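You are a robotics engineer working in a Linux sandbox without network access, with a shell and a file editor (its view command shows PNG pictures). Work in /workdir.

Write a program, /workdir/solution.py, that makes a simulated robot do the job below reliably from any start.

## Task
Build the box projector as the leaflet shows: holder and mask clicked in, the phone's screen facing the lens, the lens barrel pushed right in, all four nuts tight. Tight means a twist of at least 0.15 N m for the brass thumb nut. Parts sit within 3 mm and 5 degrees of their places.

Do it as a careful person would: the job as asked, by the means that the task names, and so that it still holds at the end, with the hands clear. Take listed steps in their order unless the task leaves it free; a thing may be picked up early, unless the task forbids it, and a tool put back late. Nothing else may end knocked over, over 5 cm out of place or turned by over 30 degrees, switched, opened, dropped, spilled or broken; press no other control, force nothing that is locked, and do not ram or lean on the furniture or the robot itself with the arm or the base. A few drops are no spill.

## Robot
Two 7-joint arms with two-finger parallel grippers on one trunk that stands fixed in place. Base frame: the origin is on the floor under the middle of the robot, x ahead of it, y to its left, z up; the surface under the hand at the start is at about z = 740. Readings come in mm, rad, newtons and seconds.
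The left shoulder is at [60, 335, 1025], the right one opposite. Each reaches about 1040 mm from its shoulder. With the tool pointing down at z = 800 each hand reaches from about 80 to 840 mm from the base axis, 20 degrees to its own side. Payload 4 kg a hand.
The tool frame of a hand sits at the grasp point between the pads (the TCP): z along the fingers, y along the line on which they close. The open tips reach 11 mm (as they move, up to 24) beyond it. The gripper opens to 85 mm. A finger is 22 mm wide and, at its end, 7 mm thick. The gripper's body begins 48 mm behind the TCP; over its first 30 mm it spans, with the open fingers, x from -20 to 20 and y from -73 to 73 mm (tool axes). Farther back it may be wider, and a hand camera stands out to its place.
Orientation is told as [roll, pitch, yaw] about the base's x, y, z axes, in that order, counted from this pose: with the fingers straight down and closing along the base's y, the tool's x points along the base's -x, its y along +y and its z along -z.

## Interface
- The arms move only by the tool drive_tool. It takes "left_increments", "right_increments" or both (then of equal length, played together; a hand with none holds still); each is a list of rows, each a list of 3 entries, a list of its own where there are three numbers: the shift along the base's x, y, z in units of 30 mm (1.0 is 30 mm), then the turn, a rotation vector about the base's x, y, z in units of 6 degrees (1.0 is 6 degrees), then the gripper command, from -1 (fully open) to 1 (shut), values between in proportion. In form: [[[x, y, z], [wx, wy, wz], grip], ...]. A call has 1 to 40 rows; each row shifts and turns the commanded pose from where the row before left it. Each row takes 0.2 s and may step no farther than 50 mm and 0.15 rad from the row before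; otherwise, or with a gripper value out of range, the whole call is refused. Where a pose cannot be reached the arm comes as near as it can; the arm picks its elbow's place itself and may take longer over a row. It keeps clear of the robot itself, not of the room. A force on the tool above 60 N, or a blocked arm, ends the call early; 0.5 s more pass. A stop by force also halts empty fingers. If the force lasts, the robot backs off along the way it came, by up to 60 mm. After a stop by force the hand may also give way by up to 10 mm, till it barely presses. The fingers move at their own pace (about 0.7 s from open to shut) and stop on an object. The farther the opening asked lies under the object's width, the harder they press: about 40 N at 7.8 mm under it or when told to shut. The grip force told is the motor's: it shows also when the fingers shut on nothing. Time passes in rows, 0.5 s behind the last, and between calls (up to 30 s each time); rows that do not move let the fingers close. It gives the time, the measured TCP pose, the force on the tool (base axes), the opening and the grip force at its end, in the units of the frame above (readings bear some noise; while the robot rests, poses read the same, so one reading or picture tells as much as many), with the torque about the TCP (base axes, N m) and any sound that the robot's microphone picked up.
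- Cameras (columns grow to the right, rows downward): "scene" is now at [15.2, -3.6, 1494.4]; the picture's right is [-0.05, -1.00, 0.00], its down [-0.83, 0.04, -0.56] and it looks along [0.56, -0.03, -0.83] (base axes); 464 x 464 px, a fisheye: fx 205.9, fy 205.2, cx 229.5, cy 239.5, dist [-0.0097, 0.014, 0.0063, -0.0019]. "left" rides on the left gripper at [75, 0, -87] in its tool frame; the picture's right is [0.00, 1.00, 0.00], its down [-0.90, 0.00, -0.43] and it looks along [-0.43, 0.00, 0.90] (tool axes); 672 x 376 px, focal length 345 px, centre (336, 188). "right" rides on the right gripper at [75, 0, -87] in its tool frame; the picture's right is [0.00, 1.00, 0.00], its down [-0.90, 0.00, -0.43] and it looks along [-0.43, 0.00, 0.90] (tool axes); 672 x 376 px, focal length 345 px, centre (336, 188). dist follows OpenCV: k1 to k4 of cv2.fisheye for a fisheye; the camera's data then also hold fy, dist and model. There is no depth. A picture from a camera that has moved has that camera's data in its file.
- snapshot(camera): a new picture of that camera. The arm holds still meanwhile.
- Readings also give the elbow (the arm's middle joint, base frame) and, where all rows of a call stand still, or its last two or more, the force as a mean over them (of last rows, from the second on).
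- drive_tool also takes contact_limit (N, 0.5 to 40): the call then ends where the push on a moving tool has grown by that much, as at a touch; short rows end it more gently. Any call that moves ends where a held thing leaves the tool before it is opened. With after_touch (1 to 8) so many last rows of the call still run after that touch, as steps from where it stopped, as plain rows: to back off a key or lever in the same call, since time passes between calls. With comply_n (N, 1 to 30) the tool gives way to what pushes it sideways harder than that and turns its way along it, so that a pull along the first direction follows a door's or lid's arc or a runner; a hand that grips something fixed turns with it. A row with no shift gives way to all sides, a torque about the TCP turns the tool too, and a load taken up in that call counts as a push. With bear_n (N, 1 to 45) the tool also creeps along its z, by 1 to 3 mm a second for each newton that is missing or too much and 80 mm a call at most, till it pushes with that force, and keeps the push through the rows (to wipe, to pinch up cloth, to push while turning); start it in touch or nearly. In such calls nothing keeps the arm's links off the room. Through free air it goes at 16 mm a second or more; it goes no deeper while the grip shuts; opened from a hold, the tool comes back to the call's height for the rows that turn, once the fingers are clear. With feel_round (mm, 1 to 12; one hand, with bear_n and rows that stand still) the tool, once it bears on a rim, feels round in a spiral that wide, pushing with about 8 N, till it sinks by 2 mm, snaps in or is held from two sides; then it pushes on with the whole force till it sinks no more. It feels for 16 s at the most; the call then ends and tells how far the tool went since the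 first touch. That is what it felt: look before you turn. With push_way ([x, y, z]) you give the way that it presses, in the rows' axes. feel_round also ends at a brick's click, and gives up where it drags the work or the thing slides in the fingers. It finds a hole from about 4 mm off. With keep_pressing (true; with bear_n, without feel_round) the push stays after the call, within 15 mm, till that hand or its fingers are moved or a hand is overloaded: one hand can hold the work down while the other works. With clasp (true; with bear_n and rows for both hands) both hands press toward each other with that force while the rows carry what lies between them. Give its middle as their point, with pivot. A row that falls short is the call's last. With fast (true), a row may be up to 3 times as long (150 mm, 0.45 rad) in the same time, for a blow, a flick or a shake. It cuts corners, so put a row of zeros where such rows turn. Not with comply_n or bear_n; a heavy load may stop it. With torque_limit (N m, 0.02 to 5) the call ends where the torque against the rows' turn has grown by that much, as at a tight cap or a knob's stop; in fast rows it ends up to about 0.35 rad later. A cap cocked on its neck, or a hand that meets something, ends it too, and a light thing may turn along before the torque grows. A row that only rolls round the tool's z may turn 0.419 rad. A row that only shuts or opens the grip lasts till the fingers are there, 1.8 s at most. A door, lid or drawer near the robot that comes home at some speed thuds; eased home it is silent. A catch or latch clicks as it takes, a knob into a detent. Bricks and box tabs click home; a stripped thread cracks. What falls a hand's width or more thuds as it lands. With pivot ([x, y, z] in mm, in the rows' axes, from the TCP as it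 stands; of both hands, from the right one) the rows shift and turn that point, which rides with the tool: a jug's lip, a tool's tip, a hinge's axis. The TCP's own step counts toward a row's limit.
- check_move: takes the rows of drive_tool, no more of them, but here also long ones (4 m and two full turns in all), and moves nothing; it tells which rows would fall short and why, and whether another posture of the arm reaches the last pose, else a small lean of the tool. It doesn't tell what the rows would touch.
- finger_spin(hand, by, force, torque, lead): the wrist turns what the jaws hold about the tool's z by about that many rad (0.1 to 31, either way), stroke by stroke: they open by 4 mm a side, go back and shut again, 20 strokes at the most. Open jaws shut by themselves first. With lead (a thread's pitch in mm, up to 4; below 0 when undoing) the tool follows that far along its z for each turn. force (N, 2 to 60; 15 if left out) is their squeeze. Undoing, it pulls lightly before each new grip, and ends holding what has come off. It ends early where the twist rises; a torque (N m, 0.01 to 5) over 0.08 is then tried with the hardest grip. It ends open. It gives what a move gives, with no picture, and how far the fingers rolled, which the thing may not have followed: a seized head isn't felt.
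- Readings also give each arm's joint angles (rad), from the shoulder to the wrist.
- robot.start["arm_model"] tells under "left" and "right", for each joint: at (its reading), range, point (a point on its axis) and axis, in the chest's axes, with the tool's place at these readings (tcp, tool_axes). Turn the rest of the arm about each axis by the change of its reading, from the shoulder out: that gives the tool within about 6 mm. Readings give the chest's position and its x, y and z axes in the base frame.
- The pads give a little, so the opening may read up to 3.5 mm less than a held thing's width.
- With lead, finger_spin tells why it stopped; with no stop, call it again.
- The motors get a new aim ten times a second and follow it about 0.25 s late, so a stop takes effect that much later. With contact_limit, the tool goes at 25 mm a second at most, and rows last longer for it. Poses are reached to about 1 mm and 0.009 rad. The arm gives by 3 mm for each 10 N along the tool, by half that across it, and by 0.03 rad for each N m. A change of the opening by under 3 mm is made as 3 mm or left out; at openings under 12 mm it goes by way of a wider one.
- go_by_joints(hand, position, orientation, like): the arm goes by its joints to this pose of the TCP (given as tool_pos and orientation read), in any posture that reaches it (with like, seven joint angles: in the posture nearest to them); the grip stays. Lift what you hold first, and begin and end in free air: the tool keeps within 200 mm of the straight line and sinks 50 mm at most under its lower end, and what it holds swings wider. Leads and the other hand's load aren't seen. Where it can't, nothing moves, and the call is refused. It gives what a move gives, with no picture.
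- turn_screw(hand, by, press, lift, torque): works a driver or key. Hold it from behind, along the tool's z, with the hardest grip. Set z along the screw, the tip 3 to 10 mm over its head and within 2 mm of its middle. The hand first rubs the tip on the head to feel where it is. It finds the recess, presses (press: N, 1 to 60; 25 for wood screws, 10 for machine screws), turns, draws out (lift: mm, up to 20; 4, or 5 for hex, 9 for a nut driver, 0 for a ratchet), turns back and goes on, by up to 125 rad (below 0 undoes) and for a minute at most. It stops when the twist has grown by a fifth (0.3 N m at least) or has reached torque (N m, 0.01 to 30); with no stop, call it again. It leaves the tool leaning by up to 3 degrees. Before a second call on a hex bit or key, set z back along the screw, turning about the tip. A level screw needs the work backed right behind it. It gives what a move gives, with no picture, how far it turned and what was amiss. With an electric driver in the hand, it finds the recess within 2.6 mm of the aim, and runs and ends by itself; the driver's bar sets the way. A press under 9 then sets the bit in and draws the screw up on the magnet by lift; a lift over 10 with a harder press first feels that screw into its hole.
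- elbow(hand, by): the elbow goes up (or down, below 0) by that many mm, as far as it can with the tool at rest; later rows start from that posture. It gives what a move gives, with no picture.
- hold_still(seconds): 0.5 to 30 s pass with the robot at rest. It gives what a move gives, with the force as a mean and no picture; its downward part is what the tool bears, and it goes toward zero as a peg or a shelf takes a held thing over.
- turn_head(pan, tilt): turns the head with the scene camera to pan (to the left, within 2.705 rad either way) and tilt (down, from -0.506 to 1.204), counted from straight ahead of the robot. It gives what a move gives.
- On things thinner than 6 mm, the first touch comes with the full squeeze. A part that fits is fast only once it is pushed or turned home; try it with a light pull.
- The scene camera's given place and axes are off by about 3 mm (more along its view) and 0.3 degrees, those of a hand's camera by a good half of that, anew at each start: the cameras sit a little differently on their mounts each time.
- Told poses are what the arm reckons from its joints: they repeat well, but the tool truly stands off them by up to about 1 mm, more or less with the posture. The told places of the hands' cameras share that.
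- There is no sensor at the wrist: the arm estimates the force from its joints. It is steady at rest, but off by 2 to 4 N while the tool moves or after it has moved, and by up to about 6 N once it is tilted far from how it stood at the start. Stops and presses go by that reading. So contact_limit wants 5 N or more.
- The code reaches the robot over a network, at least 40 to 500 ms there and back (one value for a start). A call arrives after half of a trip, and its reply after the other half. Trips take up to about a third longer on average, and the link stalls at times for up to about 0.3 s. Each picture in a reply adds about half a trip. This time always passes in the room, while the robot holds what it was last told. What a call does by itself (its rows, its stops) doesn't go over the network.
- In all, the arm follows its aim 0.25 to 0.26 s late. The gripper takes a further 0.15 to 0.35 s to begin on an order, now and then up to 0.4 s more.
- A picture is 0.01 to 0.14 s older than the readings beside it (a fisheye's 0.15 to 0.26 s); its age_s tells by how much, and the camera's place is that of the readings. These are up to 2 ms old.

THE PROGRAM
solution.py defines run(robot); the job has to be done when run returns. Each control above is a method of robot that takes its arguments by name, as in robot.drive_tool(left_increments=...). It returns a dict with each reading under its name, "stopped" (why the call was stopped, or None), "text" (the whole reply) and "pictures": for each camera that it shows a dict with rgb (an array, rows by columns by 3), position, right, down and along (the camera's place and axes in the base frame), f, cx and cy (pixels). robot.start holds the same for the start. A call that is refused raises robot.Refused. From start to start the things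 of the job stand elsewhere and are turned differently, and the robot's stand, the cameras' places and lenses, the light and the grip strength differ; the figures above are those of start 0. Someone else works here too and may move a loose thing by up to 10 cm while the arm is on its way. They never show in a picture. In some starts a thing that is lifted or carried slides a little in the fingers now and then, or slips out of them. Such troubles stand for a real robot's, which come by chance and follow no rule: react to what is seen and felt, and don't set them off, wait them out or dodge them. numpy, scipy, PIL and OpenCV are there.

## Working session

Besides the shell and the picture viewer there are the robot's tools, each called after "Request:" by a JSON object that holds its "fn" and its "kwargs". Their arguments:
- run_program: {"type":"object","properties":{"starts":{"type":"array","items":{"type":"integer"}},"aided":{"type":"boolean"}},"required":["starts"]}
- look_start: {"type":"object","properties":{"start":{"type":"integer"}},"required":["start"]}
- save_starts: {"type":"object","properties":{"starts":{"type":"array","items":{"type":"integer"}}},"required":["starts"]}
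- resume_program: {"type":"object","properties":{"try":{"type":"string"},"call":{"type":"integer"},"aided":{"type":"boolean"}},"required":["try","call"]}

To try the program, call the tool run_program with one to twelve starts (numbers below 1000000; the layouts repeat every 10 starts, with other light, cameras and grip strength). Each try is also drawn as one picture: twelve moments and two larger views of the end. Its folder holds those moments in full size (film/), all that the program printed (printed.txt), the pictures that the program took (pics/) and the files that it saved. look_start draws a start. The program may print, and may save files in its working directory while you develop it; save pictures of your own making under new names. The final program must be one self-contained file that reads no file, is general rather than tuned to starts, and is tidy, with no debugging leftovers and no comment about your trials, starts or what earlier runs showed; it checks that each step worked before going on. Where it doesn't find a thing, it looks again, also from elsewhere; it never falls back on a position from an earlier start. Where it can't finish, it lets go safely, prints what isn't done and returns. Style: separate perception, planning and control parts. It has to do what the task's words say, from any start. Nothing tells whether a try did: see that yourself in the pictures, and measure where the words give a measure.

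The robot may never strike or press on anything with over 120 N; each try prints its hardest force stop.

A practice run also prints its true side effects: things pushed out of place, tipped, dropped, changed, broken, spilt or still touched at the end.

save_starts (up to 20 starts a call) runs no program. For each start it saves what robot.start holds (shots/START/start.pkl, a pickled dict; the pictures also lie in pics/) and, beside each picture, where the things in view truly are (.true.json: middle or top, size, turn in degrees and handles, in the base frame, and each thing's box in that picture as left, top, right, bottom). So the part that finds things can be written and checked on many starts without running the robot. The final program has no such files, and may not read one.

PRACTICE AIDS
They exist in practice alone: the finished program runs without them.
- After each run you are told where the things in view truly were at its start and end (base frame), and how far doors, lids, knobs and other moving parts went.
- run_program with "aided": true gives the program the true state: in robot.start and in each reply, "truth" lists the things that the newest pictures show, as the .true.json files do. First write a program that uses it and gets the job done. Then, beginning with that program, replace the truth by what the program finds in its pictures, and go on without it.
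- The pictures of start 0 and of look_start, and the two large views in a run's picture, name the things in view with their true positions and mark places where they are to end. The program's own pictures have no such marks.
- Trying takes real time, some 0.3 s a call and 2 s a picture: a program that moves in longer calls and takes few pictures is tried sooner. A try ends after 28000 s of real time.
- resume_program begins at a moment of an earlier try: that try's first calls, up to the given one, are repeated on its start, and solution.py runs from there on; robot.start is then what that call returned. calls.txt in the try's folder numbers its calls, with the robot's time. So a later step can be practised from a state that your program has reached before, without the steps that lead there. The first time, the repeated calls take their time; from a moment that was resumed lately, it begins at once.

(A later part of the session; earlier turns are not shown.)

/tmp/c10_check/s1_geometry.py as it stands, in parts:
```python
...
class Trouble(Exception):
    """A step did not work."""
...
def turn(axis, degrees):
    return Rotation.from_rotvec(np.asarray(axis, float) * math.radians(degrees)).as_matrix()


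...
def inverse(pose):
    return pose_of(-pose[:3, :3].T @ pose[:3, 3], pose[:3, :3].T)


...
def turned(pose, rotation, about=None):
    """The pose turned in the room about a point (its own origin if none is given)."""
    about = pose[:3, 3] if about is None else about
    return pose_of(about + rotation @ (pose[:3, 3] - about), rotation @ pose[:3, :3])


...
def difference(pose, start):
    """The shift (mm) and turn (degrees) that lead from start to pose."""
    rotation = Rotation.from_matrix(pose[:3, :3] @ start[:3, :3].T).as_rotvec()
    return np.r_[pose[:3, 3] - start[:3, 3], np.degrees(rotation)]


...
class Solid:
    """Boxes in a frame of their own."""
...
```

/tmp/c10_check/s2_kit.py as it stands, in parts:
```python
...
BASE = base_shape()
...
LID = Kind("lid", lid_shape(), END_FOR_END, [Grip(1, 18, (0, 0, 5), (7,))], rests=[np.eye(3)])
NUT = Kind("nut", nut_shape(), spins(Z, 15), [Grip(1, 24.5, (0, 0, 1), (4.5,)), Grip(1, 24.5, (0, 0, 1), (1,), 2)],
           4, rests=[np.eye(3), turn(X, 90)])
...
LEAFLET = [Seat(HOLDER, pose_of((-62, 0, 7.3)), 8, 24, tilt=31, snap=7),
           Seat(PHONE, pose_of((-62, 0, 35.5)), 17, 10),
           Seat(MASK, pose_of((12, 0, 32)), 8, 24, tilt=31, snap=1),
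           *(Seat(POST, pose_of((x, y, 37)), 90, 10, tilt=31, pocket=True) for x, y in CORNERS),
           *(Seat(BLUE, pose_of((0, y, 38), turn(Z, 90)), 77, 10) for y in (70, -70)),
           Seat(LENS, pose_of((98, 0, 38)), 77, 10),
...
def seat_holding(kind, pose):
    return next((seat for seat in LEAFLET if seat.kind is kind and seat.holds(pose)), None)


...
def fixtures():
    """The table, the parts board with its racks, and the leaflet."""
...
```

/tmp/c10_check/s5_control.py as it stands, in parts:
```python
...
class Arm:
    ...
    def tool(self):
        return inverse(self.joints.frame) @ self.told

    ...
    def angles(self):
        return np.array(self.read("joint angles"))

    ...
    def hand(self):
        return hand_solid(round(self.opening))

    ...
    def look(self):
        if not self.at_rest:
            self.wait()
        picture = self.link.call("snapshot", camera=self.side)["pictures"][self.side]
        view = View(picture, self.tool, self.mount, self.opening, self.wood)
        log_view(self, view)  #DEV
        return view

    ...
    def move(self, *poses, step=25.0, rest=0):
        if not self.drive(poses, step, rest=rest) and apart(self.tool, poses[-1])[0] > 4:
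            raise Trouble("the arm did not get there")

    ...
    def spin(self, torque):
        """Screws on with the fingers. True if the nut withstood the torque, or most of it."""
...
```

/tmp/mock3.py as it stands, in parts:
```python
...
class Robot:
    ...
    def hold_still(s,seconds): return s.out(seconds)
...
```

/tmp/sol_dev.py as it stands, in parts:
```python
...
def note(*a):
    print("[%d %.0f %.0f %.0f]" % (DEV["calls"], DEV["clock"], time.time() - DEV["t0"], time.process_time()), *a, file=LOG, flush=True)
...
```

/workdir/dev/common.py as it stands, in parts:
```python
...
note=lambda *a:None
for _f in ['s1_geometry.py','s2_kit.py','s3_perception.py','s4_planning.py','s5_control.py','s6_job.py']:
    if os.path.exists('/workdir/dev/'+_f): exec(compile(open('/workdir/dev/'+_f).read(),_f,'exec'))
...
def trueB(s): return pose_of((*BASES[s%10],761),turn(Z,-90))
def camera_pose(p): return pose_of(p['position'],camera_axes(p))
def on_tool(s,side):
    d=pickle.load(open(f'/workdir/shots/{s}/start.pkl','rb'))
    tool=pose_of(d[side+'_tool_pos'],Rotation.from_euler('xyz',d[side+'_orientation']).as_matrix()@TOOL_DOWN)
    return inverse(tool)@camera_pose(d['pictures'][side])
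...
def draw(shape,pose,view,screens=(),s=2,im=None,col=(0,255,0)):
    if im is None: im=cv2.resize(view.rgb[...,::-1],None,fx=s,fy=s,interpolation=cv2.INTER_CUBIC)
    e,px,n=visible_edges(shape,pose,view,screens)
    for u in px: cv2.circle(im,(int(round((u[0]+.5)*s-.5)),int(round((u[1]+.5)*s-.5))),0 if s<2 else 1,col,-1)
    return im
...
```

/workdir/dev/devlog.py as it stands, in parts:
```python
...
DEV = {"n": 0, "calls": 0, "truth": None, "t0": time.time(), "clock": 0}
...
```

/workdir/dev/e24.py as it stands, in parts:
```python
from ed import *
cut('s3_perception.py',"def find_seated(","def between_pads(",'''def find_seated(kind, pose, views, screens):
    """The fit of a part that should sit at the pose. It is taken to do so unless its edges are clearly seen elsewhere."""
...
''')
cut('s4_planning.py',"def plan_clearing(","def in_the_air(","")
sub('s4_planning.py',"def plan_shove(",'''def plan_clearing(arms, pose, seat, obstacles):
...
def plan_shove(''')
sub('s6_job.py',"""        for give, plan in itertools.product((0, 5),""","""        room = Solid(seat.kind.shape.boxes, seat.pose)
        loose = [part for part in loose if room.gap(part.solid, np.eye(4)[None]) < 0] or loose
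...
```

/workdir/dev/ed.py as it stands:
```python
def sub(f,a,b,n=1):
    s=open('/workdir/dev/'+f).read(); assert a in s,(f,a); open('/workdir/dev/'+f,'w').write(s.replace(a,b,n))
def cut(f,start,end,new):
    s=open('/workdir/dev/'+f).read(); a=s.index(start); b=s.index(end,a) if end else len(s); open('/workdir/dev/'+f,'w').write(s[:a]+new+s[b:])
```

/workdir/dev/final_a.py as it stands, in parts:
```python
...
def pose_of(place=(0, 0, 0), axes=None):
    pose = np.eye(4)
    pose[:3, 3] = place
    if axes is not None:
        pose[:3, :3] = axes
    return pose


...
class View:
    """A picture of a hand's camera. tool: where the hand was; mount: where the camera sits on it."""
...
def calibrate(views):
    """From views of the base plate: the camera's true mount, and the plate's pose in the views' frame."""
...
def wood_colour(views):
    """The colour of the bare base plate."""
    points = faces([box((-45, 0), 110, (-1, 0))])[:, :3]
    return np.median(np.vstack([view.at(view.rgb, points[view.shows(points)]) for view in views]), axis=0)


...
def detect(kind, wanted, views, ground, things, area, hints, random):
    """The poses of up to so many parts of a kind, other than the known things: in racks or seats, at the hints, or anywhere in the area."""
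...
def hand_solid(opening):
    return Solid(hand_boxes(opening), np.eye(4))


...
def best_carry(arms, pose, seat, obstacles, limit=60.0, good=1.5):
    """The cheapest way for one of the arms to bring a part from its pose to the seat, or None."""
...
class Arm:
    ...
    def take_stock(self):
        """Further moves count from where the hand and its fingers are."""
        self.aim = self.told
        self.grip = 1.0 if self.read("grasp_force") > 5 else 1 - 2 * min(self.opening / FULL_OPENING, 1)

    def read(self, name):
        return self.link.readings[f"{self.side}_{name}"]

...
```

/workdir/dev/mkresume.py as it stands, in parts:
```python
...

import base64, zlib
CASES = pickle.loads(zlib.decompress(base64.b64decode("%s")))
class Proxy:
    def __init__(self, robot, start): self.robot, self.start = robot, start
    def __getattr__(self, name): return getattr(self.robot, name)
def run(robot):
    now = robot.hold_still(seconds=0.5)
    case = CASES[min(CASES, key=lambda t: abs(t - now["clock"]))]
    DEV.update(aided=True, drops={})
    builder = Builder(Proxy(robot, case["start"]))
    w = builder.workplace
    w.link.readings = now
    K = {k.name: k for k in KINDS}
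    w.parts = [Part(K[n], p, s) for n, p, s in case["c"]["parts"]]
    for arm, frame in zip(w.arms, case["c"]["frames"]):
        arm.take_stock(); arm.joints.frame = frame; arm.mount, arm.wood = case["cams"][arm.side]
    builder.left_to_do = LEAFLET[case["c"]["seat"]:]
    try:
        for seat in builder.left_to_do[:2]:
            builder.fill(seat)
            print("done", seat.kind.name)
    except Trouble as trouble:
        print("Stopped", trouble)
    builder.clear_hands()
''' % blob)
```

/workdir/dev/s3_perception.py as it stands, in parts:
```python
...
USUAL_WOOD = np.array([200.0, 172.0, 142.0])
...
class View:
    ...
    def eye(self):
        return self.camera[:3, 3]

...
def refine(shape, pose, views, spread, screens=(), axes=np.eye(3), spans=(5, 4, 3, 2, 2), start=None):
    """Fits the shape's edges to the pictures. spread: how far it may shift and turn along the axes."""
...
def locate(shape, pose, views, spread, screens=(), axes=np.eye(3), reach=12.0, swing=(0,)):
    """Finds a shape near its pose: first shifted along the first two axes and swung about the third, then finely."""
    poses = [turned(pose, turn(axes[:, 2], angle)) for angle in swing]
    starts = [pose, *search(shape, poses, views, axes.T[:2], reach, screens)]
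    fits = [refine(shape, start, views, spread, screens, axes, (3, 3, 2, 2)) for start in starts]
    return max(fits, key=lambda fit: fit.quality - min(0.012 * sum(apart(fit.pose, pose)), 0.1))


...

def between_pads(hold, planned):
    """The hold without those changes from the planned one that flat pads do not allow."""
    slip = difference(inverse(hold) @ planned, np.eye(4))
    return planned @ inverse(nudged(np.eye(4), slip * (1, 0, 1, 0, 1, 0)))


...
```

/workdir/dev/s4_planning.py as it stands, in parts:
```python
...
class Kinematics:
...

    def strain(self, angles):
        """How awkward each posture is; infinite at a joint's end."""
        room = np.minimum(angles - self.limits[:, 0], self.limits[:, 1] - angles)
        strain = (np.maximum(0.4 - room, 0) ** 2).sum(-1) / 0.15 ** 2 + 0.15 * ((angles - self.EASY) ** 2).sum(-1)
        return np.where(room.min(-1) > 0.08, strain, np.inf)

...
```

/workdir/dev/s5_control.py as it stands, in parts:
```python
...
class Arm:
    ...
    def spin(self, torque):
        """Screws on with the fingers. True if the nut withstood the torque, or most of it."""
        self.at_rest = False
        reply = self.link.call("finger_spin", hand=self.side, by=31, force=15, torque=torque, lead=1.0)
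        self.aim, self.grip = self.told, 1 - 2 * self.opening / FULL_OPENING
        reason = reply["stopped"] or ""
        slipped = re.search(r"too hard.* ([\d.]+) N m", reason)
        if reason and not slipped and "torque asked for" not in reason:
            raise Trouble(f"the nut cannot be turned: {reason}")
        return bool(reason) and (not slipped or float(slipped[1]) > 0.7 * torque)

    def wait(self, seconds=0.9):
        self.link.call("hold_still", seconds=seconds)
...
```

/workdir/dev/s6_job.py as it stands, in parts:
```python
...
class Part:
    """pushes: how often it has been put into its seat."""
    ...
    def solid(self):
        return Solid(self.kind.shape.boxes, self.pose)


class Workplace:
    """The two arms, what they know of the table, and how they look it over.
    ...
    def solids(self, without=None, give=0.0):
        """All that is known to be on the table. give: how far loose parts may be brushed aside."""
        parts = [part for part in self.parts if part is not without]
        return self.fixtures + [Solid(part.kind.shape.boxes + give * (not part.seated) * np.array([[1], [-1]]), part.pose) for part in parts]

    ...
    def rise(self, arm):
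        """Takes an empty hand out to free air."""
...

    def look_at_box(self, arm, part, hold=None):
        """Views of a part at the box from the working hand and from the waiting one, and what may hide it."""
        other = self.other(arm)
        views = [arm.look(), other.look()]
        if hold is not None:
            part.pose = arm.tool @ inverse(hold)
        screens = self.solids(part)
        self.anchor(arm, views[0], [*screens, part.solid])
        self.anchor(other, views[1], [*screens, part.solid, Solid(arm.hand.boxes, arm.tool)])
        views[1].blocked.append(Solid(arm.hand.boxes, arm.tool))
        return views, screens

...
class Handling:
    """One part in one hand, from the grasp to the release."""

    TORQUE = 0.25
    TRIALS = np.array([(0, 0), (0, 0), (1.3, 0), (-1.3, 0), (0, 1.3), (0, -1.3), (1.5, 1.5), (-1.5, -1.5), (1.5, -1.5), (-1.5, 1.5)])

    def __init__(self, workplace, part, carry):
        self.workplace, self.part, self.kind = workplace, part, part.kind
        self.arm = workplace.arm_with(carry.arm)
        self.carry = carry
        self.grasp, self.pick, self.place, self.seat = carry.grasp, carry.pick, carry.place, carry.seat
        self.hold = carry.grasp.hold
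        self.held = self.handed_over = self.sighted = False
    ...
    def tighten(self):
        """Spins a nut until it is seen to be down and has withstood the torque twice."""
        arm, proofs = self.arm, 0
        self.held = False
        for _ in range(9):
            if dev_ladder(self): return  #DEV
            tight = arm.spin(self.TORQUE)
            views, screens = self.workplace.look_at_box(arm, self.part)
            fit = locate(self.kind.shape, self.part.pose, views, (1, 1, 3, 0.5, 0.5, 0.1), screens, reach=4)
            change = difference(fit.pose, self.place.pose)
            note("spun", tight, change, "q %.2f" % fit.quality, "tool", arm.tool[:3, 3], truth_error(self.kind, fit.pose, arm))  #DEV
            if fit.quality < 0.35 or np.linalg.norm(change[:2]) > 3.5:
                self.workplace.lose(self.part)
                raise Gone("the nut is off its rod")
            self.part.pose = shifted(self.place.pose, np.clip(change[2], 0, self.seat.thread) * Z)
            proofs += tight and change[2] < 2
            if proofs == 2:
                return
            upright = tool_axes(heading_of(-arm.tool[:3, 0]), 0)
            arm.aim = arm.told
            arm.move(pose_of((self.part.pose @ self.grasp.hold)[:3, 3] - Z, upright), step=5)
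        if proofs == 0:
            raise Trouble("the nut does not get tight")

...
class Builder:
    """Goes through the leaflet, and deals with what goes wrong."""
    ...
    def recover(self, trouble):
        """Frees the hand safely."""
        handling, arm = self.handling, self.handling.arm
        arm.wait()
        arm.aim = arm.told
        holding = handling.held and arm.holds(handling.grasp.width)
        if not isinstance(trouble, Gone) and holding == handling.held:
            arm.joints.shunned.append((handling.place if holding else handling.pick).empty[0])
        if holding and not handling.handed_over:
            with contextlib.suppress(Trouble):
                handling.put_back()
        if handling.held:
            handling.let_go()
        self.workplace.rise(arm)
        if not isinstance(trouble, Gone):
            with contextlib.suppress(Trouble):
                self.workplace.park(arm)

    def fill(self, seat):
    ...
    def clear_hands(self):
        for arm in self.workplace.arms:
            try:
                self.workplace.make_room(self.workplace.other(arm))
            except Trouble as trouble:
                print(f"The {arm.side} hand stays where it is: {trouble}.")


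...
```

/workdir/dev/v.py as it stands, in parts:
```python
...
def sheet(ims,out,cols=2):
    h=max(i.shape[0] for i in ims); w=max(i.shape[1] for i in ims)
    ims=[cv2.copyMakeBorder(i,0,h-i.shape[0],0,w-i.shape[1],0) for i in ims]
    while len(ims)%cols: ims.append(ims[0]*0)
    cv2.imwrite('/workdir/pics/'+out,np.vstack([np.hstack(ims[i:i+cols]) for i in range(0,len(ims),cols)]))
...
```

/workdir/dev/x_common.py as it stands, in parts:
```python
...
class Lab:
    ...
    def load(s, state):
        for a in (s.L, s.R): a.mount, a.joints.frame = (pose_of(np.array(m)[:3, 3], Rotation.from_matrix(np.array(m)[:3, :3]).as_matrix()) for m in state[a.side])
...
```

```bash
cd /workdir/dev; python - <<'E'
from ed import *
sub('s4_planning.py','''    def strain(self, angles):
''','''    def room_to_screw(self, angles):
        """How much farther the last joint can turn clockwise about the tool's z."""
        return self.limits[6, 1] - angles[6] if self.axes[6] @ self.tool[:3, 2] > 0 else angles[6] - self.limits[6, 0]

    def strain(self, angles):
''')
sub('s5_control.py','''        """Screws on with the fingers. True if the nut withstood the torque, or most of it."""
''','''        """Screws on with the fingers. True if the nut withstood the torque, or most of it.
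        A wrist that is left at its end is turned back, since the tool strays from there."""
''')
sub('s5_control.py','''            raise Trouble(f"the nut cannot be turned: {reason}")
''','''            raise Trouble(f"the nut cannot be turned: {reason}")
        if self.joints.room_to_screw(self.angles) < 0.08:
            self.move(turned(self.tool, turn(Z, 90)))
''')
sub('s6_job.py','''    TORQUE = 0.25
''','''    TORQUES = 0.25, 0.2
''')
sub('s6_job.py','''        """Spins a nut until it is seen to be down and has withstood the torque twice."""
''','''        """Spins a nut until it is seen to be down and has withstood the torque, then tests it with a little less."""
''')
sub('s6_job.py','arm.spin(self.TORQUE)','arm.spin(self.TORQUES[proofs])')
sub('s6_job.py','''            if proofs == 2:
''','''            if proofs == len(self.TORQUES):
''')
sub('s3_perception.py','''def between_pads(hold, planned):
''','''def find_moved(shape, pose, views, screens):
    """The pose of a shape if it clearly no longer is where it was, but close by; else None."""
    there = refine(shape, pose, views, np.full(6, 1.0), screens, spans=(3, 2, 2))
    if there.count < 60 or there.quality > 0.6:
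        return None
    fit = locate(shape, pose, views, (4, 4, 4, 2, 2, 2), screens, reach=24, swing=range(-8, 9))
    fit = refine(shape, fit.pose, views, (4, 4, 4, 2, 2, 2), screens)
    note("moved?", there.quality, there.count, difference(fit.pose, pose), fit.quality, fit.count)  #DEV
    return fit.pose if fit.quality > max(0.6, there.quality + 0.2) else None


def between_pads(hold, planned):
''')
sub('s6_job.py','''    def look_at_box(self, arm, part, hold=None):
''','''    def follow_box(self, arm):
        """If the closed box has been pulled out of its corner blocks, all is counted from where it stands now."""
        lid, other = next(part for part in self.parts if part.kind is LID), self.other(arm)
        views = [arm.look(), other.look()]
        views[0].blocked.append(Solid(other.hand.boxes, other.tool))
        views[1].blocked.append(Solid(arm.hand.boxes, arm.tool))
        pose = find_moved(LID.shape, lid.pose, views, [part.solid for part in self.parts if part.kind is NUT])
        if pose is not None:
            change = pose @ inverse(lid.pose)
            for joints in (arm.joints, other.joints):
                joints.frame = joints.frame @ change
            for thing in self.fixtures[1:] + [part for part in self.parts if not part.seated and not seat_holding(part.kind, part.pose)]:
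                thing.pose = inverse(change) @ thing.pose

    def look_at_box(self, arm, part, hold=None):
''')
sub('s6_job.py','''        self.workplace.rise(arm)
        if not isinstance(trouble, Gone):
''','''        self.workplace.rise(arm)
        if handling.kind is NUT:
            self.workplace.follow_box(arm)
        if not isinstance(trouble, Gone):
''')
E
grep -n "class Solid" -A52 s1_geometry.py; grep -n "^def fixtures" -A22 s2_kit.py; grep -n "TABLE_TOP\|BOARD_TOP" s3_perception.py s4_planning.py s2_kit.py | cut -c1-200; grep -n "^def detect" -A40 s3_perception.py
```

```text
187:class Solid:
188-    """Boxes in a frame of their own."""
189-
190-    def __init__(self, boxes, pose):
191-        self.boxes = np.array(boxes)
192-        self.pose = pose
193-        self.back = inverse(pose)
194-        self.centres = self.boxes.mean(1)
195-        self.halves = (self.boxes[:, 1] - self.boxes[:, 0]) / 2
196-        low, high = self.boxes[:, 0].min(0), self.boxes[:, 1].max(0)
197-        self.middle, self.extent = (low + high) / 2, (high - low) / 2
198-
199-    def corners(self, pose=np.eye(4)):
200-        return apply(pose @ self.pose, corners_of(self.boxes))
201-
202-    def gap(self, other, ways, enough=25.0):
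203-        """The least gap to the other solid while this one is carried through the poses; below 0 in overlap."""
204-        local = other.back @ ways @ self.pose
205-        axes, places = local[:, :3, :3], local[:, :3, 3]
206-        rough = np.abs(axes @ self.middle + places - other.middle) - np.abs(axes) @ self.extent - other.extent
207-        near = rough.max(1) < enough
208-        if not near.any():
209-            return enough
210-        axes, places = axes[near], places[near]
211-        rows = axes.transpose(0, 2, 1)
212-        offsets = (self.centres @ rows + places[:, None])[:, :, None] - other.centres
213-        gaps = (np.abs(offsets) - (self.halves @ np.abs(rows))[:, :, None] - other.halves).max(3)
214-        k, m, n = np.nonzero(gaps < enough)
215-        if len(k) == 0:
216-            return enough
217-        finer = parting(offsets[k, m, n], axes[k], self.halves[m], other.halves[n])
218-        return min(enough, np.maximum(gaps[k, m, n], finer).min())
219-
220-    def entries(self, eye, rays, slack=0.0):
221-        """How many times its own length each ray runs from the eye until it meets the solid; infinite if it misses."""
222-        eye = apply(self.back, eye)
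223-        rays = self.back[:3, :3] @ rays.T
224-        rays[np.abs(rays) < 1e-6] = 1e-6
225-        a = (self.boxes[:, 0] + slack - eye).T[:, :, None] / rays[:, None]
226-        b = (self.boxes[:, 1] - slack - eye).T[:, :, None] / rays[:, None]
227-        enter, leave = np.minimum(a, b).max(0), np.maximum(a, b).min(0)
228-        return np.where((enter < leave) & (leave > 0), enter, np.inf).min(0)
229-
230-    def hides(self, points, eye, slack=0.3):
231-        """Which of the points cannot be seen from the eye."""
232-        return self.entries(eye, points - eye, slack) < 1
233-
234-
235-# The gripper, in the tool frame.
236-
237-CAMERA_AT = np.array([75.0, 0.0, -87.0])
238-CAMERA_ALONG = np.array([-0.43, 0.0, 0.903])
239-FULL_OPENING = 85.0
266:def fixtures():
267-    """The table, the parts board with its racks, and the leaflet."""
268-    racks = [box((-123, -27), around(150, 26), (BOARD_TOP, -3.5)), box(around(365, 100), around(-68, 22), (BOARD_TOP, -3.5)),
269-             box(around(105, 136), around(155, 25), (BOARD_TOP, 7)), box(around(225, 44), around(-47, 42), (BOARD_TOP, 2))]
270-    racks += [box(around(-244 - 56 * k, 32), around(-60, 32), (BOARD_TOP, -4)) for k in range(4)]
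271-    for x, y, half in ((335, 132, 87), (335, 176, 87), (365, 86, 59), (365, 15, 59)):
272-        racks += [box(around(x + side * half, 21), around(y, 21), (BOARD_TOP, 4)) for side in (-1, 1)]
273-    racks += [box((a * 90, a * 122), (b * 62, b * 94), (BOARD_TOP, -4)) for a, b in SIGNS]
274-    leaflet = Solid([box(424, (0, 30), (-8, 298))], pose_of((-8, 217, -11), turn(X, -29.5)))
275-    return [*(Solid(boxes, np.eye(4)) for boxes in ([TABLE], [BOARD], racks)), leaflet]
276-
277-
278-def floor_at(points):
279-    """The height of the table, the board or the base plate under the points."""
280-    def over(corners):
281-        return ((points[..., :2] > corners[0, :2]) & (points[..., :2] < corners[1, :2])).all(-1)
282-
283-    return np.where(over(BASE.boxes[0]), 0.0, np.where(over(BOARD), BOARD_TOP, TABLE_TOP))
s4_planning.py:281:    room = Solid([box(2 * radius + 70, 2 * radius + 70, (TABLE_TOP + 4, 100))], np.eye(4))
s4_planning.py:284:    return [Seat(kind, pose_of((*spot[:2], TABLE_TOP - lowest), turn(Z, yaw) @ rest)) for spot in spots[:2] for yaw in (0, 90, 45, 135)]
s2_kit.py:42:ROD_TOP, BOARD_TOP, TABLE_TOP = 87.0, -12.0, -21.0
s2_kit.py:44:TABLE = box(1200, (-365, 600), (TABLE_TOP - 100, TABLE_TOP))
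s2_kit.py:45:BOARD = box(900, (-100, 200), (TABLE_TOP, BOARD_TOP))
s2_kit.py:56:    return Shape([box(228, 172, (BOARD_TOP, 0)), *rods], {"red": faces([box((42, 70), 6, (-1, 0))])}, edges)
s2_kit.py:268:    racks = [box((-123, -27), around(150, 26), (BOARD_TOP, -3.5)), box(around(365, 100), around(-68, 22), (BOARD_TOP, -3.5)),
s2_kit.py:269:             box(around(105, 136), around(155, 25), (BOARD_TOP, 7)), box(around(225, 44), around(-47, 42), (BOARD_TOP, 2))]
s2_kit.py:270:    racks += [box(around(-244 - 56 * k, 32), around(-60, 32), (BOARD_TOP, -4)) for k in range(4)]
s2_kit.py:272:        racks += [box(around(x + side * half, 21), around(y, 21), (BOARD_TOP, 4)) for side in (-1, 1)]
s2_kit.py:273:    racks += [box((a * 90, a * 122), (b * 62, b * 94), (BOARD_TOP, -4)) for a, b in SIGNS]
s2_kit.py:283:    return np.where(over(BASE.boxes[0]), 0.0, np.where(over(BOARD), BOARD_TOP, TABLE_TOP))
561:def detect(kind, wanted, views, ground, things, area, hints, random):
562-    """The poses of up to so many parts of a kind, other than the known things: in racks or seats, at the hints, or anywhere in the area."""
563-    shape, found = kind.shape, []
564-    size = np.ptp(shape.corners, axis=0).max()
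565-
566-    def differs(pose, others, shift, angle=360):
567-        gaps = (apart(kind.nearest_alike(pose, other), other) for other in others)
568-        return all(gap[0] > shift or gap[1] > angle for gap in gaps)
569-
570-    def is_free(pose):
571-        rivals = [solid.pose for solid in (*things, *found) if solid.extent.max() < 0.7 * size]
572-        return differs(pose, rivals, 10) and all(Solid(shape.boxes, pose).gap(other, np.eye(4)[None]) > -3 for other in found)
573-
574-    def candidates(screens):
575-        evidence = [Evidence(view, shape, ground, [*things, *found]) for view in views]
576-        tried, level = [], []
577-        for pose in climb(shape, first_guesses(shape, evidence, screens, area, random), evidence, random):
578-            if len(tried) < 3 + 4 * wanted and is_free(pose):
579-                for variant in lookalikes(kind, pose) if differs(pose, tried, 20) else [pose]:
580-                    flat = laid_flat(shape, variant)
581-                    tried += [variant] if differs(variant, tried, 4, 12) else []
582-                    level += [flat] if differs(flat, level, 10, 20) and not differs(flat, [variant], 15, 30) else []
583-        return [settle(kind, pose, views, screens) for pose in tried] + [find_again(kind, pose, views, screens) for pose in level]
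584-
585-    usual = kind.racks + [shifted(seat.pose, (seat.snap + seat.thread) * seat.way) for seat in LEAFLET if seat.kind is kind]
586-    fits = [keep_level(kind, pose, views, ground + things) for pose in usual]
587-    fits += [settle(kind, variant, views, ground + things) for pose in usual + hints for variant in lookalikes(kind, pose)]
588-    levels = [0.62, 0.52, 0.4]
589-    while levels and len(found) < wanted:
590-        screens, best = [*ground, *things, *found], []
591-        fits += candidates(screens)
592-        note("  fits", [(f.pose[:3, 3].round().tolist(), round(f.quality, 2)) for f in sorted(fits, key=lambda fit: -fit.quality)[:8]])  #DEV
593-        for fit in sorted(fits, key=lambda fit: -fit.quality):
594-            if len(best) + len(found) < wanted and is_free(fit.pose) and differs(fit.pose, [other.pose for other in best], 19):
595-                best.append(polish(kind, fit, views, screens, random))
596-        fits += best
597-        good = [fit for fit in best if fit.quality > levels[0] and is_free(fit.pose)]
598-        levels = levels if good else levels[1:]
599-        for fit in good:
600-            if is_free(fit.pose):
601-                note("detected", kind.name, fit.pose[:3, 3], fit.pose[2, :3], "q %.2f" % fit.quality, fit.count)  #DEV
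```

```bash
cd /workdir/dev; python - <<'E'
from ed import *
sub('s6_job.py','''            for thing in self.fixtures[1:] + [part for part in self.parts if not part.seated and not seat_holding(part.kind, part.pose)]:
                thing.pose = inverse(change) @ thing.pose
''','''            self.fixtures[1:] = [Solid(solid.boxes, inverse(change) @ solid.pose) for solid in self.fixtures[1:]]
            for part in self.parts:
                if not part.seated and seat_holding(part.kind, part.pose) is None:
                    part.pose = inverse(change) @ part.pose
''')
E
cat > t_244.py <<'E'
from common import *
import json,glob,base64,zlib
note=print
S=244; run='027_start244'
def pic(n,run=run):
    f=glob.glob(f'/workdir/runs/{run}/pics/{n:03d}_*.png')[0]; p=json.load(open(f[:-3]+'json')); p['rgb']=cv2.imread(f)[...,::-1].copy(); p['side']=f.split('_')[-1][:-4]; return p
cams={};frames={}
def view(n,op=85,run=run):
    p=pic(n,run); side=p['side']; ot=on_tool(S,side); mount,wood=cams.get(side,(ot,USUAL_WOOD))
    return View(p,inverse(frames.get(side,trueB(S)))@camera_pose(p)@inverse(ot),mount,op,wood)
for side,ns in (('left',(6,11,17,21,25)),('right',(31,35,41,45,49))):
    vs=[view(n) for n in ns]; mount,plate=calibrate(vs); print(side,difference(mount,vs[0].mount),difference(plate,np.eye(4)))
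    for v in vs: v.mount,v.tool=mount,inverse(plate)@v.tool
    cams[side]=(mount,wood_colour(vs)); frames[side]=trueB(S)@plate
lid=LEAFLET[-5].pose
nuts=[Solid(NUT.shape.boxes,s.pose) for s in LEAFLET[-4:-2]]
if __name__=='__main__':
    for name,vs in (('before',[view(742,37),view(743)]),('after',[view(749,0,'028_start244'),view(750,85,'028_start244')]),('755',[view(755,45)]),('761',[view(761,45)]),('777',[view(777,85)]),('loose',[view(691,45)]),('loose2',[view(694,45)])):
        t=time.time() if 0 else 0
        r=find_moved(LID.shape,lid,vs,nuts); print(name,None if r is None else ((trueB(S)@r)[:3,3],difference(r,lid)))
    vs=[view(n) for n in (6,11,17,21,25,69,73,76,80,83,87)]
    base=Solid(BASE.boxes,np.eye(4))
    poses=detect(NUT,4,vs,[base,*fixtures()],[],Workplace.AREA,[],np.random.default_rng(0))
    for p in poses: print((trueB(S)@p)[:3,3],p[2,:3])
    lean=[p for p in poses if abs(p[2,2])<0.9]
    s=pickle.load(open(f'/workdir/shots/{S}/start.pkl','rb')); s={k:v for k,v in s.items() if k!='truth'}
    s['pictures']={k:{a:(np.array(b).tolist() if a!='rgb' else None) for a,b in p.items()} for k,p in s['pictures'].items()}
    blob=base64.b64encode(zlib.compress(pickle.dumps(dict(start=s,cams=cams,frames=frames,loose=lean+[inverse(trueB(S))@pose_of((694,223,756))])))).decode()
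    open('blob244.txt','w').write(blob)
E
OMP_NUM_THREADS=1 python t_244.py 2>&1 | cut -c1-220
```

```text
left [-1.15 -1.1   0.47 -0.   -0.17  0.09] [ 0.6  -0.32  0.65 -0.   -0.01  0.21]
right [ 0.04 -1.93 -1.43 -0.02 -0.13  0.11] [-0.19 -0.55 -0.37  0.   -0.01  0.08]
before None
after None
755 (array([566.01,  51.58, 852.73]), array([ 3.42,  6.01,  2.73, -0.26,  1.77, -2.08]))
761 (array([566.09,  51.31, 853.98]), array([ 3.69,  6.09,  3.98,  0.26,  1.87, -2.04]))
777 (array([557.8 ,  64.9 , 853.81]), array([-9.9 , -2.2 ,  3.81,  1.39,  1.77, -5.56]))
loose None
loose2 None
[525.29 268.14 756.01] [-0.  0.  1.]
[602.41 223.11 756.01] [0. 0. 1.]
[452.87 261.65 751.92] [0.17 0.74 0.65]
[694.78 222.8  756.01] [0. 0. 1.]
```

```bash
cd /workdir/dev; cat > t_244b.py <<'E'
from t_244 import *
import common,time
common.note=print
L,R=view(749,0,'028_start244'),view(750,85,'028_start244')
R.blocked.append(Solid(hand_solid(0).boxes,L.tool))
print('true change: 4,7,4, tilt 2, yaw -3 (approx)')
for name,vs in (('L',[L]),('R',[R]),('LR',[L,R]),('755',[view(755,45)]),('755R',[view(755,45),R]),('761R',[view(761,45),R]),('777',[view(777)]),('742',[view(742,37),view(743)])):
    t=time.time(); there=refine(LID.shape,lid,vs,np.full(6,1.),nuts,spans=(3,2,2)); print(name,'there',round(there.quality,2),there.count,difference(there.pose,lid)); find_moved(LID.shape,lid,vs,nuts); print('   ',round(time.time()-t,1))
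T=inverse(trueB(S))@pose_of((567,51,854),turn(X,2)@turn(Z,-93))
for vs in ([L],[R],[L,R]):
    f=refine(LID.shape,T,vs,(4,4,4,2,2,2),nuts); print(f.quality,f.count,difference(f.pose,lid))
sheet([draw(LID.shape,f.pose,v,nuts,1) for v in (L,R)],'v.png',2)
E
OMP_NUM_THREADS=1 python t_244b.py 2>&1 | cut -c1-220; grep -n "def lid_shape" -A10 s2_kit.py
```

```text
left [-1.15 -1.1   0.47 -0.   -0.17  0.09] [ 0.6  -0.32  0.65 -0.   -0.01  0.21]
right [ 0.04 -1.93 -1.43 -0.02 -0.13  0.11] [-0.19 -0.55 -0.37  0.   -0.01  0.08]
true change: 4,7,4, tilt 2, yaw -3 (approx)
L there 0.3 95 [-0.14 -0.06 -1.12 -0.72  0.38 -0.86]
moved? 0.2984839677810669 95 [ 3.25  6.07  2.61 -0.2   0.06  0.64] 0.5239383578300476 90
    0.4
R there 0.28 301 [ 1.52 -1.99  1.04 -0.81  0.53 -0.69]
moved? 0.28482964634895325 301 [ 3.9   6.27  3.79  0.14  1.82 -2.65] 0.6597816944122314 297
    0.4
LR there 0.22 395 [ 1.03 -1.21  0.21  0.31 -0.35 -0.14]
moved? 0.21895794570446014 395 [ 3.32  6.53  3.52  0.02  1.49 -2.84] 0.5662413835525513 393
    0.5
755 there 0.29 215 [ 0.81 -0.03 -0.29  1.11  0.44 -0.6 ]
moved? 0.2935660779476166 215 [ 3.42  6.01  2.73 -0.26  1.77 -2.08] 0.7258502244949341 222
    0.6
755R there 0.23 512 [ 0.78 -0.22  0.16  0.58 -0.63 -0.49]
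moved? 0.22817641496658325 512 [ 3.79  6.4   3.75  0.16  1.98 -2.27] 0.6964437365531921 520
    0.8
761R there 0.22 463 [ 1.49 -1.09  0.37  0.65 -0.49 -0.27]
moved? 0.2178611159324646 463 [ 3.72  5.97  3.84  0.04  1.84 -2.45] 0.6633440852165222 470
    0.9
777 there 0.33 215 [ 1.39 -2.05  2.18  1.32  1.86 -2.95]
moved? 0.32967454195022583 215 [-9.9  -2.2   3.81  1.39  1.77 -5.56] 0.779316782951355 224
    0.7
742 there 0.67 425 [-0.31  0.03 -0.    0.2   0.09  0.16]
    0.0
0.6180229783058167 96 [ 3.84  6.85  1.69 -0.71  2.34 -2.35]
0.6641075015068054 297 [ 3.91  6.27  3.79  0.14  1.82 -2.64]
0.582338809967041 393 [ 3.42  6.34  3.65  0.    1.57 -2.87]
123:def lid_shape():
124-    rim = rectangle(224, 168, -8, 4)
125-    rim = rim[(np.abs(rim[:, 0]) < 106) | (np.abs(rim[:, 1]) < 78)]
126-    holes = [circle((x, y, -8), 7.5) for x, y in RODS]
127-    handle = box(60, 18, (-8, 12))
128-    return Shape([box(224, 168, (-12, -8)), handle], {"red": faces([handle])},
129-                 np.vstack([lit(rim, 1), lit(np.vstack(holes), -1), lit(sharp_edges([handle], 3.0))]))
130-
131-
132-def nut_shape():
133-    rims = [circle((0, 0, z), diameter) for z, diameter in ((7, 24.3), (-3.4, 24.3), (-7, 17.5), (7, 6.0), (-7, 6.0))]
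```

View /workdir/pics/v.png

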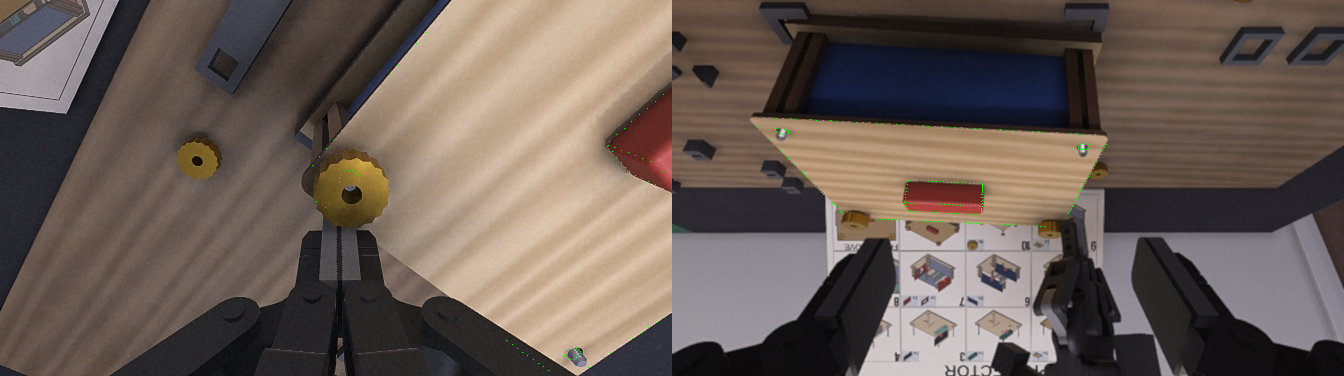

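```bash
cd /workdir/dev; python - <<'E'
from ed import *
sub('s3_perception.py','there.count < 60 or there.quality > 0.6:','there.count < 60 or there.quality > 0.45:')
sub('s3_perception.py','max(0.6, there.quality + 0.2)','max(0.5, there.quality + 0.2)')
blob=open('blob244.txt').read()
open('s8_resume.py','w').write('''

import base64, zlib
CASE = pickle.loads(zlib.decompress(base64.b64decode("%s")))
class Proxy:
    def __init__(self, robot, start): self.robot, self.start = robot, start
    def __getattr__(self, name): return getattr(self.robot, name)
def run(robot):
    now = robot.hold_still(seconds=0.5)
    DEV.update(aided=False, drops={})
    builder = Builder(Proxy(robot, CASE["start"]))
    w = builder.workplace
    w.link.readings = now
    w.parts = [Part(s.kind, s.pose, True) for s in LEAFLET[:-3]] + [Part(NUT, p) for p in CASE["loose"]]
    nut = Part(NUT, LEAFLET[-3].pose); w.parts.append(nut)
    for arm in w.arms:
        arm.take_stock(); arm.joints.frame = CASE["frames"][arm.side]; arm.mount, arm.wood = CASE["cams"][arm.side]
    builder.left_to_do = LEAFLET[-3:]
    carry = best_carry([w.left.joints], nut.pose, LEAFLET[-3], w.solids(nut))
    h = builder.handling = Handling(w, nut, carry)
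    h.stays_in_seat
    try:
        h.tighten()
        print("no trouble")
    except Trouble as trouble:
        print("trouble", trouble)
        builder.recover(trouble)
    try:
        for seat in builder.left_to_do:
            builder.fill(seat)
            print("done", seat.kind.name)
    except Trouble as trouble:
        print("Stopped", trouble)
    builder.clear_hands()
''' % blob)
E
sed -n 1,28p devlog.py | cut -c1-200; sed -n 50,70p devlog.py | cut -c1-220; python build.py s6_job.py s8_resume.py
```

```text
import pickle, time
np.set_printoptions(precision=2, suppress=True, linewidth=220)
LOG = open("log.txt", "w")
def dev_start(robot):
    DEV["aided"] = bool(robot.start.get("truth"))
    rng = DEV["rng"] = np.random.default_rng(int(robot.start["pictures"]["left"]["rgb"].sum()))
    DEV["drops"] = {int(k): str(rng.choice(["lift", "mid", "hover"], p=(.4, .4, .2))) for k in rng.choice(17, N_DROPS, replace=False, p=np.array([2,3,3,1,1,1,1,2,2,3,3,3,2,1,1,1,1]) / 31)} if DEV["aid
    note("DROPS", DEV["drops"])
N_DROPS = 3
LADDER = False
def dev_drop(builder, when):
    step = 17 - len(builder.left_to_do)
    want = DEV["drops"].get(step)
    if want is None or (want == "hover") != (when == "hover"): return
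    del DEV["drops"][step]
    h = builder.handling; arm = h.arm
    if want == "mid":
        goal = h.place.laden[2]
        shift = (goal - arm.tool)[:3, 3] * DEV["rng"].uniform(.15, .85); shift[2] = max(shift[2], 0) + 10
        arm.drive([shifted(arm.tool, shift)])
    if want == "lift":
        arm.drive([shifted(arm.tool, -DEV["rng"].uniform(0, 50) * Z)], contact_limit=8)
    note("DROP", h.kind.name, want, h.pose[:3, 3])
    arm.jaws(min(h.grasp.width + 14, 85)); arm.jaws(0); h.part.pose = h.pose
    h.check_grip()
def dev_ladder(h):
def log_view(arm, view):
    view.name = "v%03d" % DEV["n"]; DEV["n"] += 1
    pickle.dump(dict(rgb=view.rgb, f=view.focal, cx=view.centre[0] + .5, cy=view.centre[1] + .5, tool=view.tool, mount=view.mount, opening=view.opening,
                     wood=view.wood, side=arm.side, frame=arm.joints.frame, truth=DEV["truth"]), open(view.name + ".pkl", "wb"))
    note("  . look", arm.side[0], view.name)
def truth_of(word, near=None, frame=None):
    ts = [t for t in DEV["truth"] or [] if word in t["name"]]
    if not ts: return None
    f = (lambda c: np.array(c)) if frame is None else (lambda c: apply(inverse(frame), c))
    if near is not None: ts.sort(key=lambda t: np.linalg.norm(f(t["centre"]) - near))
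    return f(ts[0]["centre"]), ts[0]["yaw"], ts[0]["tilt"]
WORDS = {"holder": "holder", "phone": "phone", "mask": "mask", "post": "post", "blue panel": "blue", "plain red panel": "plain", "lens panel": "lens panel", "lens barrel": "barrel", "lid": "lid", "nut": "nut"}
def truth_error(kind, pose, arm):
    ts = [t for t in DEV["truth"] or [] if WORDS[kind.name] in t["name"] and (kind.name != "phone" or "holder" not in t["name"])]
    if not ts: return ""
    base = [t for t in DEV["truth"] if t["name"] == "projector base"]
    if base: DEV["base"] = pose_of((*base[0]["centre"][:2], 761), turn(Z, -90))
    cs = [apply(inverse(DEV.get("base", arm.joints.frame)), t["centre"]) - pose[:3, 3] for t in ts]
    k = int(np.argmin(np.linalg.norm(cs, axis=1)))
    return "TRUE-fit %s yaw %s tilt %s" % (cs[k].round(1), ts[k]["yaw"], ts[k]["tilt"])
2537 lines
```

Request:
{"fn": "resume_program", "kwargs": {"try": "027_start244", "call": 684, "aided": false}}

```text
start 244: the program ran to its end; ended at 2580 s after 184 calls; force stops 0; side effects: none; picture: runs/032_start244/film.png
truly, at the start (base frame, mm): white phone middle [715.0, -50.0, 778.0], turned 179.0 degrees; grooved corner post middle [414.0, 498.0, 780.0], turned -14.0 degrees; grooved corner post middle [402.0, 378.0, 750.0], turned 103.0 degrees; grooved corner post middle [441.0, 398.0, 780.0], turned -78.0 degrees; grooved corner post middle [329.0, 266.0, 780.0], turned 111.0 degrees; long blue panel middle [736.0, -280.0, 787.0], turned -90.0 degrees; long blue panel middle [692.0, -280.0, 787.0], turned -90.0 degrees; plain red panel middle [646.0, -310.0, 787.0], turned -90.0 degrees; red lens panel middle [575.0, -310.0, 787.0], turned -90.0 degrees; lens barrel middle [511.0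, -170.0, 782.0], turned -90.0 degrees; projector lid middle [662.0, 377.0, 761.0], turned -90.0 degrees; teal phone holder middle [741.0, 91.0, 764.0], turned 1.0 degrees; black light mask middle [492.0, -310.0, 790.0], turned 0.0 degrees; brass thumb nut middle [452.0, 261.0, 751.0], turned 116.0 degrees; brass thumb nut middle [525.0, 268.0, 756.0], turned -23.0 degrees; brass thumb nut middle [602.0, 223.0, 756.0], turned -90.0 degrees
truly, at the end (base frame, mm): grooved corner post middle [499.0, 141.0, 805.0], turned -91.0 degrees; grooved corner post middle [496.0, -55.0, 798.0], turned 89.0 degrees; long blue panel middle [497.0, 43.0, 803.0], turned -91.0 degrees; projector lid middle [567.0, 40.0, 854.0], turned -91.0 degrees; brass thumb nut middle [499.0, 139.0, 855.0], turned -19.0 degrees; brass thumb nut middle [639.0, 137.0, 856.0], turned -138.0 degrees
trouble the nut cannot be turned: the grip shut on nothing
done nut
Trying again: the nut lies otherwise than it seemed.
done nut
done nut
```

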